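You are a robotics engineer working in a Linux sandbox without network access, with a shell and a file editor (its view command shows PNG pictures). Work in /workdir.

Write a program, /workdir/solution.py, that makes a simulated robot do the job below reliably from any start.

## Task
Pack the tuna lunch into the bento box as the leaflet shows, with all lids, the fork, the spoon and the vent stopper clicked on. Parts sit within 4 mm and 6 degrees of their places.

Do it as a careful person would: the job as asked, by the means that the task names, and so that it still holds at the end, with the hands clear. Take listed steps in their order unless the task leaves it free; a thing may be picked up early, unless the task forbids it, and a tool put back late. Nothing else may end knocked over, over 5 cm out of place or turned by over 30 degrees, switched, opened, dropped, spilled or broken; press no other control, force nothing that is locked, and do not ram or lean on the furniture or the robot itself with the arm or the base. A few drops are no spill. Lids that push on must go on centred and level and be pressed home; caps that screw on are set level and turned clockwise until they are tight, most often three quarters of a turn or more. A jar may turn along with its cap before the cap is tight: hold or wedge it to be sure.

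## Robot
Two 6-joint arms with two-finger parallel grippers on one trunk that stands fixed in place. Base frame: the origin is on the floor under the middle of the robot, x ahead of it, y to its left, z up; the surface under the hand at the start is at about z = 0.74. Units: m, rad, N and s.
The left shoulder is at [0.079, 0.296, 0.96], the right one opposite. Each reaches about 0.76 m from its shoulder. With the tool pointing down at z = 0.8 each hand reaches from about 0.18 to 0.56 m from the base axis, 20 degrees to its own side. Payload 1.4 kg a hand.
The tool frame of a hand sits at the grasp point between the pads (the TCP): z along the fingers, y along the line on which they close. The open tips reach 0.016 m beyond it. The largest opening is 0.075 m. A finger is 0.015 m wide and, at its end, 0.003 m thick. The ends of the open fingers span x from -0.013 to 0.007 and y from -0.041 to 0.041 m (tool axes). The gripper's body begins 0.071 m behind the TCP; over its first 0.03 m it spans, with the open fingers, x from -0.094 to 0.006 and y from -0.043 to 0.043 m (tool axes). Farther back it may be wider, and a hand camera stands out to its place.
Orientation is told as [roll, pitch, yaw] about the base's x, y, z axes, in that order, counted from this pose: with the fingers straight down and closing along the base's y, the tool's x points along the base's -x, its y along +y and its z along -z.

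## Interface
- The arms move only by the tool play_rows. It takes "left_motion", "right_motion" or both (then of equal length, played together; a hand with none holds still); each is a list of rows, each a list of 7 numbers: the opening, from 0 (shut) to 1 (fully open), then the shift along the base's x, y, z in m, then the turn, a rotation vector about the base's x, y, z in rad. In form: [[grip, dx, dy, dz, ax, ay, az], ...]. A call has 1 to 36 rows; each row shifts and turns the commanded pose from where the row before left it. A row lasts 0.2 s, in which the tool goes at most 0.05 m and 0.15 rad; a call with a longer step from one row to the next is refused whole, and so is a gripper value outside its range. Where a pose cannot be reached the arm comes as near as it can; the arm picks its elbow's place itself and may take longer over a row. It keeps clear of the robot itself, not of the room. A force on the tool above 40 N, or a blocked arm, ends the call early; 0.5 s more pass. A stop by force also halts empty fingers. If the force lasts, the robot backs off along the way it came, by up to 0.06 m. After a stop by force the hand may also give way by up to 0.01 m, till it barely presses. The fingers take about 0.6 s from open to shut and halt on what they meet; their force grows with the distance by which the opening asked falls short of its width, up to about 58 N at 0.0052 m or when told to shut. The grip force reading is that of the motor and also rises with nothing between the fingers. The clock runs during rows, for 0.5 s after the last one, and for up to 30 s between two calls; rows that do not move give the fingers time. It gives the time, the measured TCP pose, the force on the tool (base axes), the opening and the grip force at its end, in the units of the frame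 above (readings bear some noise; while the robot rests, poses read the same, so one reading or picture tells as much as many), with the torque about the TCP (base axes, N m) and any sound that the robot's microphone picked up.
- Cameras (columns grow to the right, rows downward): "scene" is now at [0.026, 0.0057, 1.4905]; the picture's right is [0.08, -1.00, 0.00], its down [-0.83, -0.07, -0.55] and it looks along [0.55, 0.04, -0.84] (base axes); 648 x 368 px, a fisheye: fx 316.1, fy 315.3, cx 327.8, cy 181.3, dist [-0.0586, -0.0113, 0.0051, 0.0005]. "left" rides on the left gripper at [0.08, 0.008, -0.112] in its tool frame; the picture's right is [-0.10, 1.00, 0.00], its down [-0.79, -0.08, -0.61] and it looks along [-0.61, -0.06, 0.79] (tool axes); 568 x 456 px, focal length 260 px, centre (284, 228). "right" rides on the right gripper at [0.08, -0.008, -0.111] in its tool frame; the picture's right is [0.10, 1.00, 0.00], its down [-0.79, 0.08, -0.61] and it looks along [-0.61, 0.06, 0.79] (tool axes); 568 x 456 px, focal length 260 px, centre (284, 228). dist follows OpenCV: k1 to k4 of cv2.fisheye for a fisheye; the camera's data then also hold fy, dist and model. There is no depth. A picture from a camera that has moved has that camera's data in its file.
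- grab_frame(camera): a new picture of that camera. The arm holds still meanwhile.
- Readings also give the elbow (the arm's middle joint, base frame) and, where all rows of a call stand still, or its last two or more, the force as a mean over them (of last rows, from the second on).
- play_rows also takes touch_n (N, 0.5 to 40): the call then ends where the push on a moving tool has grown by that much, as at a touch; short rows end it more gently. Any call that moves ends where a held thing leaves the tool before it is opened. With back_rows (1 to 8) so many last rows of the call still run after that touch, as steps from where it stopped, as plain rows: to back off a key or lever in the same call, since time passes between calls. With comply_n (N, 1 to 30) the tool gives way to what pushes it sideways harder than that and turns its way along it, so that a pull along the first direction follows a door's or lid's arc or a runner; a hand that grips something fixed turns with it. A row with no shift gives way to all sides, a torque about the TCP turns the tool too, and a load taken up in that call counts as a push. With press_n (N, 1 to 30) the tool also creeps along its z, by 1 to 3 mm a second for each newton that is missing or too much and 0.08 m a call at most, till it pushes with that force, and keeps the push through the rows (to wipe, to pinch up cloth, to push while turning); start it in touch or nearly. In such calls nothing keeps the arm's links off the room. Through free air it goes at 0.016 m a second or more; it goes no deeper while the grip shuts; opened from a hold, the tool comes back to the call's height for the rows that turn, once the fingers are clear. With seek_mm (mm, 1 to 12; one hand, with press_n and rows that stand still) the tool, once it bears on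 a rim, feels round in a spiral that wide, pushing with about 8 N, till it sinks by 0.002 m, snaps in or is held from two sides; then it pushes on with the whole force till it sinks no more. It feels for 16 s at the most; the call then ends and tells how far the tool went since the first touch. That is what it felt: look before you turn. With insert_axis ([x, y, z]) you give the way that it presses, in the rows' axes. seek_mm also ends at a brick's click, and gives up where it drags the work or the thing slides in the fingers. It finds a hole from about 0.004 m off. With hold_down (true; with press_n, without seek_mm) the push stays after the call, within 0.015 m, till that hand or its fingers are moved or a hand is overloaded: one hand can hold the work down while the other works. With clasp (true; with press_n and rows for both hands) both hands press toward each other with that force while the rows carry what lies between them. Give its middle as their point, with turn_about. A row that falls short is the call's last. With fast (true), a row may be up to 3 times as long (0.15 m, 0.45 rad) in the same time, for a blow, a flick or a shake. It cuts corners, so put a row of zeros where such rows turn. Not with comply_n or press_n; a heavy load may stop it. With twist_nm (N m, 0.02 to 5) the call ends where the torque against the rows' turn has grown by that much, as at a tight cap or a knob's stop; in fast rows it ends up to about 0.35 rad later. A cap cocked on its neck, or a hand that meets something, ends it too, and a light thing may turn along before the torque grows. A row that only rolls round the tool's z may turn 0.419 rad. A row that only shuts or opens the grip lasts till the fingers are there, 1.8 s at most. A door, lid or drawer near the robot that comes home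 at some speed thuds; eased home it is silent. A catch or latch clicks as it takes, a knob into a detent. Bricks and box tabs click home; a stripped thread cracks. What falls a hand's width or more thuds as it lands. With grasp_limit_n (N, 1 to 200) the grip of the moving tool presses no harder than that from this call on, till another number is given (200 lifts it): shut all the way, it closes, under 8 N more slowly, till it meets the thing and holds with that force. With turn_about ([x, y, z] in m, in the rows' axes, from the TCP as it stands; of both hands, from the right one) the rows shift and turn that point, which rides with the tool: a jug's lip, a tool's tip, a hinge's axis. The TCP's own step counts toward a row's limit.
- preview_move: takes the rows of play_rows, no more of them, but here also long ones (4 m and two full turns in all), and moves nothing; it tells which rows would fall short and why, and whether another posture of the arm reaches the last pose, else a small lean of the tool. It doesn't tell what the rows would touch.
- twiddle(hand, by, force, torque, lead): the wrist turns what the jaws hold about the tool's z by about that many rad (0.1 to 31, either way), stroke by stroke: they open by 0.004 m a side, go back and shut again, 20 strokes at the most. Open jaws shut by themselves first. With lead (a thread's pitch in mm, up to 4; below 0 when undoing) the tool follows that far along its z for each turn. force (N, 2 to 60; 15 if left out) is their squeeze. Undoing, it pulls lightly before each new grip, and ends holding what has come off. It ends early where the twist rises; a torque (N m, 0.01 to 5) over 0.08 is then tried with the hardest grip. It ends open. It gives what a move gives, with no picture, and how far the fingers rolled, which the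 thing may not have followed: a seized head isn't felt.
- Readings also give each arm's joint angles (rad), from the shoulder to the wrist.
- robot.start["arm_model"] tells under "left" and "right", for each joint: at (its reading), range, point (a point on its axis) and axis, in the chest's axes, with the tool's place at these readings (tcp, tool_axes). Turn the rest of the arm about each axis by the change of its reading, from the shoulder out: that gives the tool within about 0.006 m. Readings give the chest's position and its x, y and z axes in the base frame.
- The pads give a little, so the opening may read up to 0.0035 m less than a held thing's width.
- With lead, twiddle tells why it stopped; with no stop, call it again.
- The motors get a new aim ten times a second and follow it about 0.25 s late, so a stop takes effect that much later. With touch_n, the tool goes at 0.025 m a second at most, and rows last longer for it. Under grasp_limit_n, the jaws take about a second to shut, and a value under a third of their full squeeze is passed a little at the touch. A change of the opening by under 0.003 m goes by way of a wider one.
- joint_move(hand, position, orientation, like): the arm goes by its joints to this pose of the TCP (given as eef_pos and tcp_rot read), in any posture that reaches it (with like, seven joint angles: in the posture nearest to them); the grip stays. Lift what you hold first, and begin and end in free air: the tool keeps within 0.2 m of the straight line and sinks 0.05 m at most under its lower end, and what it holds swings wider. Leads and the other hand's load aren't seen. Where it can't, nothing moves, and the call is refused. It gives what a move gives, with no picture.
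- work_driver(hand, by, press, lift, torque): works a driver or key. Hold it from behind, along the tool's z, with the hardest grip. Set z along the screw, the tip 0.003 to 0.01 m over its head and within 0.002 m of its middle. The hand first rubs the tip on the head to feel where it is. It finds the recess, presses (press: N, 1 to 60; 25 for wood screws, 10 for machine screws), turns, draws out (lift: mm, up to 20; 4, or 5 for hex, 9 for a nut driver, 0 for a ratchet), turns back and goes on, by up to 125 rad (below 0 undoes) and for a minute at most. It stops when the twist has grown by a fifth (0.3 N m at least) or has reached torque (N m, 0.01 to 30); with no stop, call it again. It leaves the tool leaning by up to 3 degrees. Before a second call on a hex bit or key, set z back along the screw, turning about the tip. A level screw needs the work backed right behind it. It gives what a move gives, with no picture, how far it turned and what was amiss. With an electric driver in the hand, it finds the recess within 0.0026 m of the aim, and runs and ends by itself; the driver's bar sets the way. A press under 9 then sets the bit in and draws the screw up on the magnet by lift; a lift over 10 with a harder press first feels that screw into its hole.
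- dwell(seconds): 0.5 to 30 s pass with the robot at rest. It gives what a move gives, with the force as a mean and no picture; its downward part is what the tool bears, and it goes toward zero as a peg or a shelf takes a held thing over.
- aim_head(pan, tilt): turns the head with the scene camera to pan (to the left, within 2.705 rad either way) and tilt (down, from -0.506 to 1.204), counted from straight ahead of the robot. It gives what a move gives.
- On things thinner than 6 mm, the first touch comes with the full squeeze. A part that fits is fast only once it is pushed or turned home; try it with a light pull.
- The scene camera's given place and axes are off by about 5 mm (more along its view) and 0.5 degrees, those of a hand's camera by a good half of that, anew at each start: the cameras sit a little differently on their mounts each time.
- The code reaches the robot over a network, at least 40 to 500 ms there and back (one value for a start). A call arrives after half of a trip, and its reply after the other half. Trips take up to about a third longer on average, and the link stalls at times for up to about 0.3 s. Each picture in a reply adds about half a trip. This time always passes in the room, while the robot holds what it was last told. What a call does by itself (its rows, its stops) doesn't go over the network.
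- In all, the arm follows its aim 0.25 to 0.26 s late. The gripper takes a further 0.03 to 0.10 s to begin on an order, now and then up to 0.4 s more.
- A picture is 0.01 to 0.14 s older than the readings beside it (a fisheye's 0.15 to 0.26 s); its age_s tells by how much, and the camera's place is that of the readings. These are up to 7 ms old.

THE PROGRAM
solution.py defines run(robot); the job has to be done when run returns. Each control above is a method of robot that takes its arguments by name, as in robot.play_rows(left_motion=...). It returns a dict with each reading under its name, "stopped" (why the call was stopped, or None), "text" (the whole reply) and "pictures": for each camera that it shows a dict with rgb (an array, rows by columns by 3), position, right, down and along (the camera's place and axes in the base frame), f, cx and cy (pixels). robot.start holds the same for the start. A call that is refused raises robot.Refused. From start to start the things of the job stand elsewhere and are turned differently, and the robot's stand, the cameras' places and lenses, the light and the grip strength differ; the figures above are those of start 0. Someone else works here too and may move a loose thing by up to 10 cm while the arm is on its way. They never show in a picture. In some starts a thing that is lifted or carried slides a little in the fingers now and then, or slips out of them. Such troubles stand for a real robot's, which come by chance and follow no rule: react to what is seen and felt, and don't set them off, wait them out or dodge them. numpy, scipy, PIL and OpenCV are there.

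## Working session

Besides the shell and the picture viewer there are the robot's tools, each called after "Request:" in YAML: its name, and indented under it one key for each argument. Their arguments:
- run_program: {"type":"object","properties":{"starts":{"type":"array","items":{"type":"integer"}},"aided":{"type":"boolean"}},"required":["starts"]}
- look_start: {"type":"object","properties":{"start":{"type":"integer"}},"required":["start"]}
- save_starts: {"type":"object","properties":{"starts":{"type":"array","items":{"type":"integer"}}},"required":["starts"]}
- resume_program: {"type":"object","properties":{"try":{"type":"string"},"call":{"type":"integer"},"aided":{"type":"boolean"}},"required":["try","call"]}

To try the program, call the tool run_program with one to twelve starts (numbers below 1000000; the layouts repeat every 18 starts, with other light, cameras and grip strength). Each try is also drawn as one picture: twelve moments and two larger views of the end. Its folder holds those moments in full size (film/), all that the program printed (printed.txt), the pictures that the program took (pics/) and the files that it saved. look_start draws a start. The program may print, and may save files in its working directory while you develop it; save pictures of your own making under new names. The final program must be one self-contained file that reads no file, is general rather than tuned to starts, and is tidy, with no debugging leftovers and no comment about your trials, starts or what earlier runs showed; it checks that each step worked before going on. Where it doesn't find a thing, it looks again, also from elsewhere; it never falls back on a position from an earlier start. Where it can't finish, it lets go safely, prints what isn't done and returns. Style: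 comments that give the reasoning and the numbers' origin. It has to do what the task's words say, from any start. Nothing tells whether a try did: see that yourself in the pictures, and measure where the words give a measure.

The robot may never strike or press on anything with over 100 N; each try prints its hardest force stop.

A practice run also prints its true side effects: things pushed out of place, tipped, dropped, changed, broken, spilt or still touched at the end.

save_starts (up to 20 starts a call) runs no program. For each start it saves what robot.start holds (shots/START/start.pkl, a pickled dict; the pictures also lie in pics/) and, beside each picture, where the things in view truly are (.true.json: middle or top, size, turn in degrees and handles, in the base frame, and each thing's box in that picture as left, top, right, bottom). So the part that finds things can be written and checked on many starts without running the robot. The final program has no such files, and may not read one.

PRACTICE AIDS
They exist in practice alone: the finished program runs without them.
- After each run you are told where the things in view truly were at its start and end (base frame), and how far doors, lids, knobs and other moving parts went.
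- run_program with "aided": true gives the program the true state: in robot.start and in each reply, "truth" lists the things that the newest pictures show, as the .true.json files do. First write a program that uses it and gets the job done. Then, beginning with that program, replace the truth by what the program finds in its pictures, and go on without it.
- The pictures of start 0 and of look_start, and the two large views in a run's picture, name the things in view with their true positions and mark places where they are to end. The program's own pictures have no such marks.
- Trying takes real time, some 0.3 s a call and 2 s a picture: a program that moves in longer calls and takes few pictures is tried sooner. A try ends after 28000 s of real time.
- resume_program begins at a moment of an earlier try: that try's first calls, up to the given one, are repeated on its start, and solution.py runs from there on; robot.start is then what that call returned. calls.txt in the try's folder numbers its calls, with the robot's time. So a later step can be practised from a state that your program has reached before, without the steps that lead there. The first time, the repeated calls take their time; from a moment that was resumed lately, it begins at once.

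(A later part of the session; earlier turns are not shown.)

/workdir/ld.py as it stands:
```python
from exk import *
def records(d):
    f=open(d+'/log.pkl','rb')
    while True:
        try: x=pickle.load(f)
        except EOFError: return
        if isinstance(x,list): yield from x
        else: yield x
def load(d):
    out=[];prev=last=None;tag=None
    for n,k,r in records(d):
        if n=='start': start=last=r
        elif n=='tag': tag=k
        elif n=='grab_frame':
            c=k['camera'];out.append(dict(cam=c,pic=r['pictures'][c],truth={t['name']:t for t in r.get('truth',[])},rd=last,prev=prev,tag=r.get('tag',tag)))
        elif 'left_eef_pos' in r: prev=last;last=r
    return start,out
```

View /workdir/runs/008_start3/film.png

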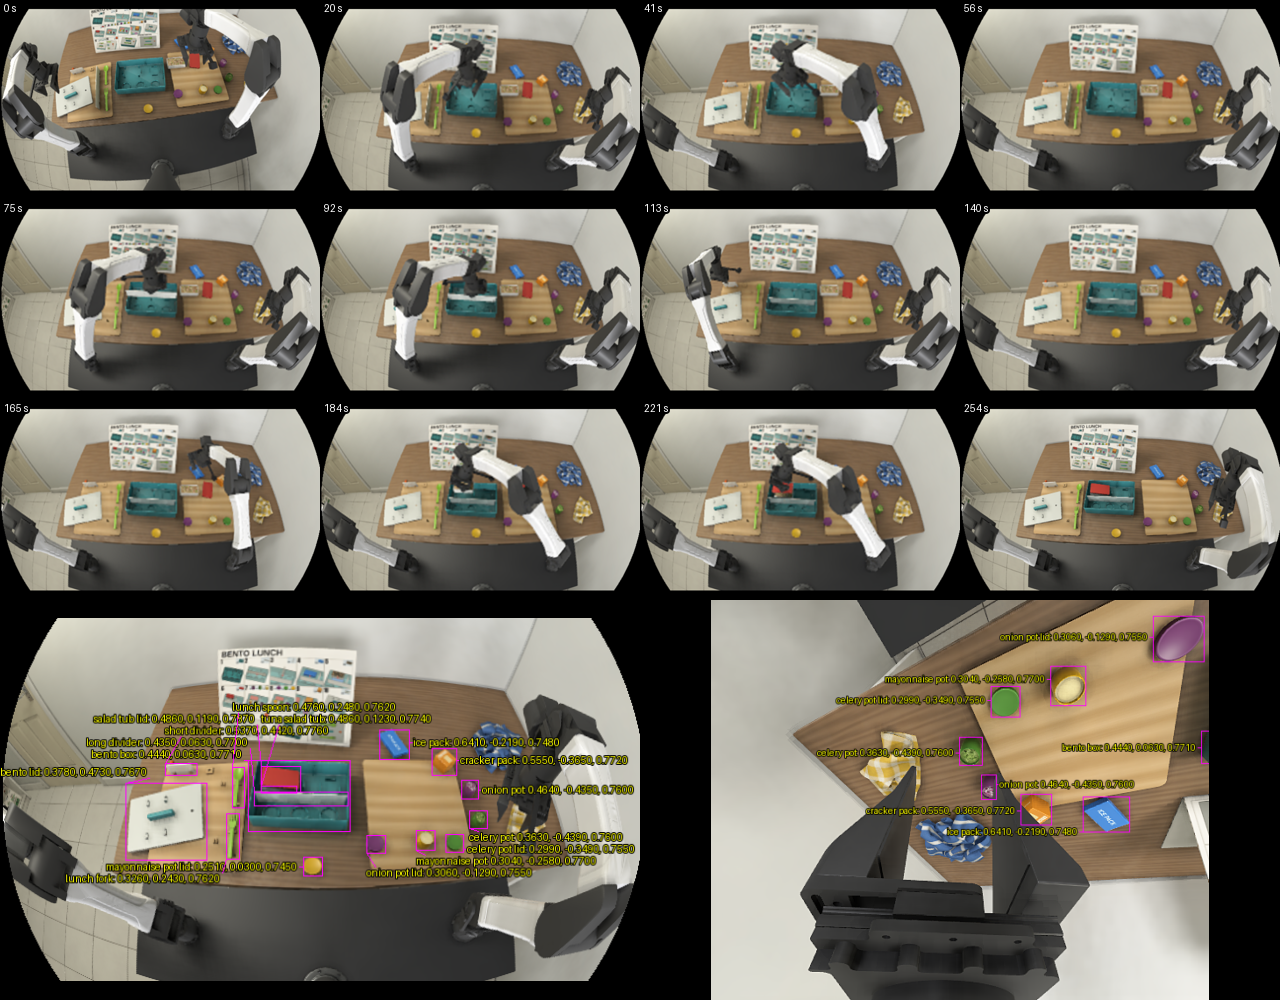

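```bash
cd /workdir; cat src/d1_vision.py src/d2_search.py; cat dev.py
```

```text
# ---------------------------------------------------------------- seeing: fitting a shape's edges to a picture

# Hue (degrees), its half range, and the saturation from which a pixel begins and fully counts.
# Wood has a hue near 32 and a saturation up to 0.5, so the warm colours need more than that.
HUES = {TEAL: (185, 24, 0.12, 0.24), BLUE: (215, 16, 0.25, 0.45), PURPLE: (303, 34, 0.15, 0.3),
        RED: (0, 12, 0.3, 0.5), ORANGE: (28, 11, 0.55, 0.75), YELLOW: (46, 10, 0.5, 0.7),
        GREEN: (104, 24, 0.2, 0.4), LIME: (85, 22, 0.3, 0.5), RUST: (15, 12, 0.5, 0.72), WOOD: (32, 14, 0.2, 0.3)}


def ramp(value, low, high):
    return np.clip((value - low) / (high - low), 0, 1)


def colour_cast(picture):
    """A camera's tint, from what is grey: walls and robot, or the gripper's body in a hand camera."""
    rows = cv2.blur(picture["rgb"].astype(np.float32), (5, 5))[0 if picture.get("model") == "fisheye" else 310:]
    pixels = rows[(rows.min(2) > 15) & (rows.max(2) < 235)]
    tints, cast_ = pixels / pixels.mean(1, keepdims=True), np.ones(3, np.float32)
    for width in (0.15, 0.08):
        near = np.abs(tints - cast_).max(1) < width
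        cast_ = np.median(tints[near], axis=0) if near.sum() > 500 else cast_
    return cast_


class View:
    """One picture, with its lens and how well each pixel matches each colour."""

    def __init__(self, picture, tint=np.float32(1)):
        self.lens = {k: v for k, v in picture.items() if k != "rgb"}
        u, _, v = np.linalg.svd(np.array([picture[k] for k in ("right", "down", "along")], float).T)
        self.given = pose(u @ v, picture["position"])
        self.image = cv2.GaussianBlur(picture["rgb"].astype(np.float32) / tint, (0, 0), 0.6)
        self.fisheye = picture.get("model") == "fisheye"
        self.width = self.image.shape[1]
        # The gripper's body fills a hand camera's picture from row 300 down.
        self.height = self.image.shape[0] if self.fisheye else 300
        self.hsv = cv2.cvtColor(self.image / 255, cv2.COLOR_RGB2HSV)
        self.maps = {}

    def project(self, points):
        lens = self.lens
        xy = points[..., :2] / np.maximum(points[..., 2:], 1e-3)
        if self.fisheye:
            r = np.maximum(norm(xy), 1e-9)
            angle = np.arctan(r)
            xy = xy * (angle * np.polyval([*lens["dist"][::-1], 1], angle ** 2) / r)[..., None]
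        # The given centre counts from a pixel's corner, OpenCV from its middle.
        return xy * [lens["f"], lens.get("fy", lens["f"])] + [lens["cx"] - 0.5, lens["cy"] - 0.5]

    def rays(self, pixels):
        lens = self.lens
        xy = (np.asarray(pixels, float) + 0.5 - [lens["cx"], lens["cy"]]) / [lens["f"], lens.get("fy", lens["f"])]
        if self.fisheye:
            xy = cv2.fisheye.undistortPoints(xy[:, None], np.eye(3), np.array(lens["dist"], float))[:, 0]
        return unit(np.c_[xy, np.ones(len(xy))])

    def holds(self, pixels, margin=3):
        u, v = pixels[..., 0], pixels[..., 1]
        return (u > margin) & (u < self.width - 1 - margin) & (v > margin) & (v < self.height - 1 - margin)

    def likeness(self, colour):
        if colour not in self.maps:
            hue, saturation, value = cv2.split(self.hsv)
            if colour == WHITE:
                # In shade a white face takes on the colours around it, but less of the wood's own hue.
                match = ramp(saturation - 0.12 * ramp(hue, 38, 50), 0.36, 0.18) * ramp(value, 0.12, 0.3)
            elif colour == DARK:
                match = ramp(saturation, 0.4, 0.2) * ramp(value, 0.55, 0.35)
            elif colour == BAMBOO:
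                # The boards are 4 degrees of hue yellower than the table, also in shade.
                wood = self.likeness(WOOD)
                hue = cv2.medianBlur(hue, 5) - np.clip(np.percentile(np.r_[hue[wood > 0.9], 30], 20), 28, 30.5)
                match = wood * ramp(hue, 1.2, 3.2) * ramp(hue, 12, 8)
            else:
                middle, half, low, high = HUES[colour]
                match = ramp(np.abs((hue - middle + 180) % 360 - 180), half * 1.2, half * 0.7) * ramp(saturation, low, high)
            self.maps[colour] = match.astype(np.float32)
        return self.maps[colour]


def sample(image, pixels):
    pixels = pixels.astype(np.float32)
    return cv2.remap(image, pixels[..., 0], pixels[..., 1], cv2.INTER_LINEAR, borderMode=cv2.BORDER_REPLICATE)


def edge_points(shape, T, k=slice(None)):
    """A shape's edge points in the camera's frame, moved to where a rounded edge appears to lie."""
    edges = shape.edges[k]
    points, along, normal1, normal2 = (edges[:, i:i + 3] @ T[:3, :3].T for i in (0, 3, 6, 9))
    points += T[:3, 3]
    kind, to_eye = edges[:, 12], unit(-points)
    facing1, facing2 = (normal1 * to_eye).sum(1), (normal2 * to_eye).sum(1)
    outline = ((facing1 > 0) != (facing2 > 0)) & (kind != HOLLOW)
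    outward = unit(np.cross(along, to_eye))
    outward *= np.sign((outward * (normal1 + normal2)).sum(1))[:, None]
    corner = unit(normal1 + normal2)
    rounded = points + (edges[:, 13] * (kind == RIM))[:, None] * (
        np.where(outline[:, None], outward, corner) - normal1 - normal2)
    shown = (outline | ((facing1 > 0) & (facing2 > 0) & (kind != FLANK))) & (points[:, 2] > 0.03)
    shown &= np.abs((along * to_eye).sum(1)) < 0.97
    # The light comes from above, so at a top edge the top face is the brighter side.
    lit = ((kind == RIM) & (edges[:, 11] > 0.9) & (facing2 > 0.3)) * np.sign((normal1 * outward).sum(1))
    grazing = np.where(outline, np.maximum(facing1, facing2), np.minimum(facing1, facing2)) < 0.25
    grazing |= kind == BRIM
    return dict(point=rounded, start=points + 0.3 * MM * corner, along=along, outward=outward, outline=outline,
                shown=shown, lit=lit, grazing=grazing, weight=edges[:, 14], colour=shape.colours[k])


def visible_edges(view, shape, T, others):
    """The edge points that nothing hides, with their pixels and the colour expected beyond them."""
    e = edge_points(shape, T)
    e["index"], e["pixel"] = np.arange(len(shape.edges)), view.project(e["point"])
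    k = np.flatnonzero(e["shown"] & view.holds(e["pixel"]))
    things = [(shape, T), *others]
    k = k[np.isinf(cast(things, e["start"][k], unit(-e["start"][k]), norm(e["start"][k]))[0])]
    e = {name: values[k] for name, values in e.items()}
    beyond = cast(things, np.zeros((len(k), 3)), unit(e["point"] + 1.5 * MM * e["outward"]), np.full(len(k), 2.0))[1]
    e["contrast"] = e["outline"] & (beyond != e["colour"])
    e["tangent"] = unit(view.project(e["point"] + 1e-4 * e["along"]) - e["pixel"])
    normal = e["tangent"][:, ::-1] * [1, -1]
    e["normal"] = normal * np.sign(((view.project(e["point"] + 1e-4 * e["outward"]) - e["pixel"]) * normal).sum(1))[:, None]
    return {name: values[e["contrast"]] for name, values in e.items()} if shape.only_outline else e


def edge_candidates(view, e, reach):
    """For each edge point the four likeliest steps in the picture across it: offset (px) and quality."""
    offsets = np.arange(-reach - 3, reach + 4.0)
    pixels = e["pixel"][:, None] + e["normal"][:, None] * offsets[None, :, None]
    lines = [sample(view.image, pixels + e["tangent"][:, None] * side) for side in (-1.2, 0, 1.2)]
    mean = sum(lines) / 3
    slope = np.pad((mean[:, 2:] - mean[:, :-2]) / 2, ((0, 0), (1, 1), (0, 0)))
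    across = np.sqrt((slope ** 2).sum(2))
    lengthwise = (((lines[2] - lines[0])[:, 3:-3] / 2.4) ** 2).sum(2)
    here, before, after = across[:, 3:-3], across[:, 2:-4], across[:, 4:-2]
    position = offsets[3:-3] + np.clip(0.5 * (before - after) / np.minimum(before - 2 * here + after, -1e-6), -0.5, 0.5)
    relative = here / (np.sqrt((mean[:, 3:-3] ** 2).sum(2)) + 30)
    strongest = cv2.dilate(across, np.ones((1, 7), np.uint8))[:, 3:-3]
    # A good step is a peak, stands out of the grain, runs along the edge and is no halo of a stronger one.
    quality = ((here > before) & (here >= after)) * relative ** 2 / (relative ** 2 + 0.025 ** 2)
    quality *= here ** 2 / (here ** 2 + 4 * lengthwise + 1e-6) * np.clip(1.6 * here / (strongest + 1e-6), 0, 1) ** 2
    shading = np.where(slope[:, 3:-3].sum(2) * e["lit"][:, None] > 0, 0.06, 0.6)
    for colour in np.unique(e["colour"]):
        k = e["colour"] == colour
        match = sample(view.likeness(colour), pixels[k])
        inside, outside = np.maximum(match[:, 1:-5], match[:, :-6]), np.minimum(match[:, 5:-1], match[:, 6:])
        grazing = e["grazing"][k, None]  # a face seen that flat mirrors the table instead of showing its colour
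        least = np.where(grazing, 0.25, 0.05)
        quality[k] *= np.where(e["contrast"][k, None], least + (1 - least) * np.clip(inside - outside, 0, 1),
                               shading[k] * np.where(grazing, np.maximum(inside, outside), np.minimum(inside, outside)))
    quality *= view.holds(pixels[:, 3:-3], 2)
    best = np.argsort(-quality, 1)[:, :4]
    return np.take_along_axis(position, best, 1), np.take_along_axis(quality, best, 1)


def edge_jacobian(view, e, centre):
    """How far (px) each edge point moves across its edge for a shift, and a turn about `centre`."""
    rate = np.stack([((view.project(e["point"] + 1e-5 * axis) - e["pixel"]) * e["normal"]).sum(1) / 1e-5
                     for axis in np.eye(3)], 1)
    return np.c_[rate, np.cross(e["point"] - centre, rate)]


def consensus(J, position, quality, weight, prior, covariance, tries):
    """The motion that brings most edge points onto candidates, sought from several random beginnings."""
    rng = np.random.default_rng(0)
    root = np.linalg.cholesky(covariance)
    A, position, quality, weight = (np.float32(a) for a in (J @ root, position - (J @ prior)[:, None], quality, weight))
    n = A.shape[1]
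    outer = (A[:, :, None] * A[:, None]).reshape(len(A), -1)
    gain = 0.25  # neighbouring points share their errors, so four count as one

    def step(Z, width):
        miss = position - (Z @ A.T)[..., None]
        share = quality / (1 + (miss / width) ** 2) ** 2
        total = share.sum(2)
        w, residual = weight * total / (total + 0.15), (share * miss).sum(2) / (total + 1e-9)
        H = (w @ outer).reshape(-1, n, n) * (gain / width ** 2) + np.eye(n)
        change = np.linalg.solve(H, ((w * residual) @ A * (gain / width ** 2) - Z)[..., None])[..., 0]
        merit = gain * (weight * np.log1p(total / 0.15)).sum(1) - 0.5 * (Z * Z).sum(1)
        return np.float32(Z + change), merit, w, residual

    Z = np.float32(rng.normal(size=(tries, n)) * 0.8)
    Z[0] = 0
    for width in np.geomspace(max(0.8 * np.sqrt(np.median((A * A).sum(1))), 1.5), 1.2, 8 if tries > 1 else 3):
        Z = step(Z, width)[0]
    for _ in range(2 if tries > 1 else 0):
        # Thin walls give look-alike edges close together: try again along the weakly fixed directions.
        Z = Z[np.argsort(-step(Z, 1.2)[1])[:max(1, tries // 4)]]
        w = step(Z[:1], 1.2)[2][0]
        spread = np.linalg.cholesky(np.linalg.inv((w @ outer).reshape(n, n) / (9 * w.sum() + 1e-6) + np.eye(n)))
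        Z = np.float32(np.vstack([Z, Z[:1] + rng.normal(size=(tries - len(Z), n)) @ spread.T * 0.7]))
        for width in (3, 2, 1.5, 1.2, 1.2):
            Z[1:] = step(Z[1:], width)[0]
    Z = Z[[np.argmax(step(Z, 1.0)[1])]]
    for _ in range(3):
        Z, _, w, residual = step(Z, 0.9)
    return prior + root @ Z[0], w[0], residual[0]


class Fit:
    """A shape's pose in a camera's frame, fitted to the picture from a guess.

    `covariance` is that of the guess, for a shift and a turn about the shape's middle.
    """

    def __init__(self, view, shape, guess, covariance, others=(), tries=12):
        self.T, self.score, self.length, self.outline_score = guess, 0.0, 0.0, 0.0
        centre, x, reach = apply(guess, shape.middle), np.zeros(6), None
        while reach != 3:
            e = visible_edges(view, shape, self.T, others)
            if len(e["pixel"]) < 8:
                self.score = 0.0
                return
            J = edge_jacobian(view, e, centre + x[:3])
            if reach is None:
                spread = np.sqrt(np.percentile(((J @ covariance) * J).sum(1), 80))
                reach, prior, trust = int(np.clip(2.5 * spread, 5, 45)), x, covariance
            else:
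                reach = max(3, round(reach / 2.7))
                near = J.T @ J / len(J) / (reach / 2.5) ** 2
                trust = np.linalg.inv(np.linalg.inv(covariance) + near)
                prior = trust @ near @ x
            position, quality = edge_candidates(view, e, reach)
            x, w, self.residual = consensus(J, position + (J @ x)[:, None], quality, e["weight"], prior, trust,
                                            tries if reach > 4 else 1)
            self.T = twist(x, centre) @ guess
        self.edges, self.w, self.information = e, w, (J.T * w) @ J
        self.length = e["weight"].sum() * 3 * MM
        self.score = w.sum() / e["weight"].sum()
        self.outline_score = w[e["contrast"]].sum() / (e["weight"][e["contrast"]].sum() + 1)
        self.surprise = np.sqrt(x @ np.linalg.solve(covariance, x))



# ---------------------------------------------------------------- seeing: searching a picture for a silhouette

def on_plane(view, camera, pixels, height):
    """Where the rays through these pixels meet a level plane."""
    rays = view.rays(pixels) @ camera[:3, :3].T
    return camera[:3, 3] + rays * ((height - camera[2, 3]) / np.minimum(rays[:, 2], -1e-3))[:, None]


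def stencils(view, shape, T, scale):
    """For each colour of a shape its silhouette and a ring around that, with the window's corner."""
    corner = np.floor(view.project(apply(T, shape.corners)).min(0) * scale) - 4
    size = np.ceil(view.project(apply(T, shape.corners)).max(0) * scale) + 5 - corner

    def painted(*bodies):
        canvas = np.zeros(np.int32(size[::-1]), np.uint8)
        for points in bodies:
            hull = cv2.convexHull(np.float32(view.project(apply(T, points)) * scale - corner))
            cv2.fillConvexPoly(canvas, np.int32(hull * 16), 255, cv2.LINE_AA, 4)
        return np.float32(canvas) / 255

    result = {}
    for colour in {s.colour for s in shape.solids} - {DARK}:
        solids = [s for s in shape.solids if s.colour == colour]
        inside = painted(*[s.corners for s in solids if s.radius > 0.2 * solids[0].radius]) ** 2
        ring = cv2.dilate(inside, cv2.getStructuringElement(cv2.MORPH_ELLIPSE, (7, 7))) - np.sqrt(inside)
        if solids[0].filling is not None and T[:3, 2] @ T[:3, 3] < 0:
            inside *= 1 - 0.9 * painted(solids[0].filling) ** 4
        result[colour] = inside / inside.sum(), np.maximum(ring, 0) / np.maximum(ring, 0).sum()
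    return result, corner


class Search:
    """Looks for things by their colour and silhouette in one picture."""

    PAD = 200

    def __init__(self, view, camera):
        self.view, self.camera, self.maps = view, camera, {}
        self.scale = 1.0 if view.fisheye else 0.5

    def _map(self, colour):
        if colour not in self.maps:
            match = self.view.likeness(colour)[:self.view.height]
            if self.scale != 1:
                match = cv2.GaussianBlur(match, (0, 0), 0.8)[::2, ::2]
            self.maps[colour] = np.pad(match, self.PAD)
        return self.maps[colour]

    def erase(self, shape, T):
        """Take a thing that is accounted for out of the picture, so that nothing else is matched to it."""
        for colour in {s.colour for s in shape.solids} | {WHITE, RUST}:  # blurred borders look white or rusty
            for solid in shape.solids:
                points = apply(inv(self.camera) @ T, solid.corners)
                if (points[:, 2] > 0.03).all() and (solid.colour == colour or shape is not SHAPES["box"]):
                    hull = cv2.convexHull(np.int32(np.round(self.view.project(points) * self.scale + self.PAD)))
                    cv2.fillConvexPoly(self._map(colour), hull, 0)
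                    cv2.polylines(self._map(colour), [hull], True, 0, 3)

    def match(self, shape, T, reach):
        """Slide a silhouette by up to `reach` pixels; gives the best score and the pose that goes with it."""
        seen = inv(self.camera) @ T
        pixels = self.view.project(apply(seen, shape.corners)) * self.scale
        limit = np.array([self.view.width, self.view.height]) * self.scale
        if (pixels < reach + 6 - self.PAD).any() or (pixels > limit + self.PAD - reach - 6).any():
            return 0.0, T
        masks, corner = stencils(self.view, shape, seen, self.scale)
        u, v = np.int32(corner) + self.PAD - reach
        total = 0
        for colour, (inside, ring) in masks.items():
            window = np.s_[v:v + len(ring) + 2 * reach, u:u + ring.shape[1] + 2 * reach]
            total += cv2.matchTemplate(self._map(colour)[window], inside - ring, cv2.TM_CCORR) / len(masks)
        _, score, _, at = cv2.minMaxLoc(total)
        middle = apply(T, shape.middle)
        pixel = self.view.project(apply(seen, shape.middle)) + (np.array(at) - reach) / self.scale
        return score, shifted(T, on_plane(self.view, self.camera, [pixel], middle[2])[0] - middle)

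    def find(self, name, ways, avoid=(), height=TABLE + 0.005):
        """The best (score, pose) for a part that lies in one of these ways, within the arms' reach."""
        shape, step = SHAPES[name], 40
        grid = np.stack(np.meshgrid(np.arange(step / 2, self.view.width * self.scale, step),
                                    np.arange(step / 2, self.view.height * self.scale, step)), -1).reshape(-1, 2)
        colour = min(s.colour for s in shape.solids)  # the most telling of its colours
        present = cv2.dilate(cv2.blur(self._map(colour), (3, 3)), np.ones((step + 6, step + 6), np.uint8))
        grid = grid[present[np.int32(grid[:, 1]) + self.PAD, np.int32(grid[:, 0]) + self.PAD] > 0.3]
        found = []
        for place in on_plane(self.view, self.camera, grid / self.scale, height) if len(grid) else []:
            for way in ways if within_reach(place, 0.07) else []:
                turns = 1 if abs(way[2, 2]) < 0.5 else 2 if name in ("box", "lid", "long divider") else turns_of(name)
                found += [self.match(shape, flat(*place, yaw * np.pi / 12) @ way, step // 2 + 1)
                          for yaw in range(24 // turns)]
        best = []
        for score, T in sorted(found, key=lambda t: -t[0]):
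            if score > 0.1 and len(best) < 4 and self._plausible(name, T, avoid):
                for width in np.array([6, 2]) * DEG:
                    score, T = max((self.match(shape, twist(np.r_[0, 0, 0, 0, 0, a], apply(T, shape.middle)) @ T, 4)
                                    for a in (0, -width, width)), key=lambda t: t[0])
                best.append((score, T))
        return max(best, key=lambda t: t[0], default=(0.0, None))

    def _plausible(self, name, T, avoid):
        """Within reach, not rejected before, and not a drawing: the leaflet has neither wood nor box near it."""
        pixel = self.view.project(apply(inv(self.camera), T[:3, 3])) * self.scale
        (u, v), half = np.int32(pixel) + self.PAD, int(8 + 500 * SHAPES[name].radius)
        wood = self._map(WOOD)[max(v - half, 0):v + half, max(u - half, 0):u + half].mean()
        return (within_reach(T[:3, 3]) and (wood > 0.15 or T[0, 3] < 0.55)
                and all(norm(T[:2, 3] - place[:2]) > 0.025 for place in avoid))


def within_reach(point, margin=0.0):
    return point[0] > 0.15 - margin and norm([point[0] - 0.079, abs(point[1]) - 0.296]) < 0.74 + margin


class Ground:
    """A map of the table top: where a board (10 mm thick) lies on it, and where it was seen to be bare."""

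    CELL, CORNER, SIZE = 0.003, np.array([0.1, -0.8]), (250, 560)

    def __init__(self):
        self.board, self.bare = np.zeros(self.SIZE, bool), np.zeros(self.SIZE, bool)
        cells = np.moveaxis(np.indices(self.SIZE), 0, -1)
        self.points = np.dstack([cells * self.CELL + self.CORNER, np.full(self.SIZE, TABLE + 0.007)])

    def update(self, view, camera):
        seen = apply(inv(camera), self.points)
        pixels = view.project(seen)
        wood = cv2.erode(view.likeness(WOOD), np.ones((3, 3), np.uint8))
        shown = view.holds(pixels) & (seen[..., 2] > 0.03) & (sample(wood, pixels) > 0.7)
        shown &= norm(seen) < (2.0 if view.fisheye else 0.28)
        self.board[shown] = sample(view.likeness(BAMBOO), pixels)[shown] > 0.5
        # The rack's stands are of the board's own wood; they show only by their sharp shading.
        light = np.log(cv2.GaussianBlur(view.hsv[..., 2], (0, 0), 0.8) + 0.02)
        rough = cv2.morphologyEx(light, cv2.MORPH_GRADIENT, np.ones((3, 3), np.uint8))
        self.bare[shown] = sample(rough, pixels)[shown] < 0.2

    def at(self, layer, points):
        cells = np.clip(np.round((points[..., :2] - self.CORNER) / self.CELL).astype(int), 0, np.array(self.SIZE) - 1)
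        return layer[cells[..., 0], cells[..., 1]]

    def height(self, points):
        return TABLE + 0.01 * self.at(self.board, points)

    def free_spots(self, things):
        """For each cell, the radius of the bare and level patch around it."""
        bare = np.uint8(self.bare)
        for shape, T in things:
            cells = (apply(T, shape.corners)[:, 1::-1] - self.CORNER[::-1]) / self.CELL
            cv2.fillConvexPoly(bare, cv2.convexHull(np.int32(np.round(cells))), 0)
        board = cv2.medianBlur(np.uint8(self.board), 7)
        bare[cv2.morphologyEx(board, cv2.MORPH_GRADIENT, np.ones((3, 3), np.uint8)) > 0] = 0
        return cv2.distanceTransform(bare, cv2.DIST_L2, 5) * self.CELL
import glob,pickle,time,sys
def source(pat='[a-y]*.py'): return ''.join(open(f).read() for f in sorted(glob.glob('/workdir/src/'+pat)))
exec(compile(source(),'src','exec'))
from ld import records
np.set_printoptions(linewidth=200,suppress=True,precision=2)
def draw(view,items,others=(),scale=2,crop=None):
    im=cv2.resize(np.clip(view.image,0,255).astype(np.uint8),None,fx=scale,fy=scale,interpolation=cv2.INTER_CUBIC)
    for i,(m,T) in enumerate(items):
        e=visible_edges(view,m,T,[*others,*items[:i],*items[i+1:]])
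        for u,c in zip(e['pixel'],e['contrast']): cv2.circle(im,tuple(np.round(((u+.5)*scale-.5)*16).astype(int)),12,(255,0,255) if c else (255,255,0),-1,cv2.LINE_AA,4)
    if crop is not None: crop=[int(max(c,0)*scale) for c in crop];im=im[crop[1]:crop[3],crop[0]:crop[2]]
    return im
def around(view,m,T,others=(),size=300,more=()):
    uv=view.project(apply(T,m.corners));lo,hi=np.maximum(uv.min(0),0),np.minimum(uv.max(0),[view.width,view.height]);c=(lo+hi)/2;w=max((hi-lo).max()/2+8,20)
    sc=int(np.clip(np.ceil(size/2/w),1,8));im=draw(view,[(m,T),*more],others,sc,(*(c-w),*(c+w)))
    if im.size==0: return np.zeros((size,size,3),np.uint8)
    f=size/max(im.shape[:2]);return cv2.resize(im,None,fx=f,fy=f,interpolation=cv2.INTER_AREA)
def label(im,t): im=np.ascontiguousarray(im);cv2.putText(im,str(t),(2,12),0,0.45,(0,0,0),3);cv2.putText(im,str(t),(2,12),0,0.45,(255,255,255),1);return im
def show(ims,out='/workdir/v/a.png',cols=1):
    if not isinstance(ims,list): ims=[ims]
    h=max(i.shape[0] for i in ims);w=max(i.shape[1] for i in ims);W=np.zeros((h*((len(ims)+cols-1)//cols),w*cols,3),np.uint8)
    for k,i in enumerate(ims): W[k//cols*h:k//cols*h+i.shape[0],k%cols*w:k%cols*w+i.shape[1]]=i
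    cv2.imwrite(out,W[...,::-1])
def optimise(mk,par,V,free,its=3,sig=(0.002,0.02),prior=1.0,zero_mean=False):
    """V: [view,T,others,(cov about the guess T0)]"""
    par=dict(par)
    for it in range(its):
        M=mk(par);Ms=[]
        for k in free:
            for d in (0.01,-0.01):
                m=mk({**par,k:par[k]+d})
                if len(m.edges)==len(M.edges): break
            Ms.append((m,d))
        A=np.eye(len(free))/prior**2;b=np.zeros(len(free));sc=[];rs=[]
        for e in V:
            v=e[0];cov=e[3] if len(e)>3 else spread(*sig);F=Fit(v,M,e[1],cov,e[2],tries=6)
            if F.score==0: continue
            T=F.T;S=F.edges;S['point']=edge_points(M,T,S['index'])['point'];S['pixel']=v.project(S['point']);J=edge_jacobian(v,S,apply(T,M.middle))
            x=difference(T@flat(*M.middle),e[1]@flat(*M.middle))
            if len(e)<4: e[1]=T;x*=0
            K=np.stack([((v.project(edge_points(m,T,S['index'])['point'])-S['pixel'])*S['normal']).sum(1)/d for m,d in Ms],1);w=F.w*0.3;r=F.residual
            H=(J.T*w)@J+np.linalg.inv(cov);C=(J.T*w)@K
            A+=(K.T*w)@K-C.T@np.linalg.solve(H,C);b+=(K.T*w)@r-C.T@np.linalg.solve(H,(J.T*w)@r-np.linalg.solve(cov,x));sc.append(F.score);rs.append(np.sqrt((w*r*r).sum()/w.sum()))
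        x=np.linalg.solve(A,b)
        for k,d in zip(free,x): par[k]+=d*1.3
    print('n %d score %.3f rms %.3f'%(len(sc),np.mean(sc),np.mean(rs)),{k:round(float(par[k]),2) for k in free})
    return par
NAME={'bento box':'box','tuna salad tub':'tub','salad tub lid':'tub lid','cracker pack':'crackers','bento lid':'lid','lunch fork':'fork','lunch spoon':'spoon','vent stopper':'stopper'}
def truths(L): return {NAME.get(t['name'],t['name']):t for t in L}
def tpose(t):
    T=flat(*t['centre'][:2],t['centre'][2]-t['size'][2]/2,t['yaw']*DEG)
    return T@flat(0,-.003) if t['name']=='long divider' else T
def trace(*a): pass
trace_reply=trace_look=trace_checkpoint=trace
```

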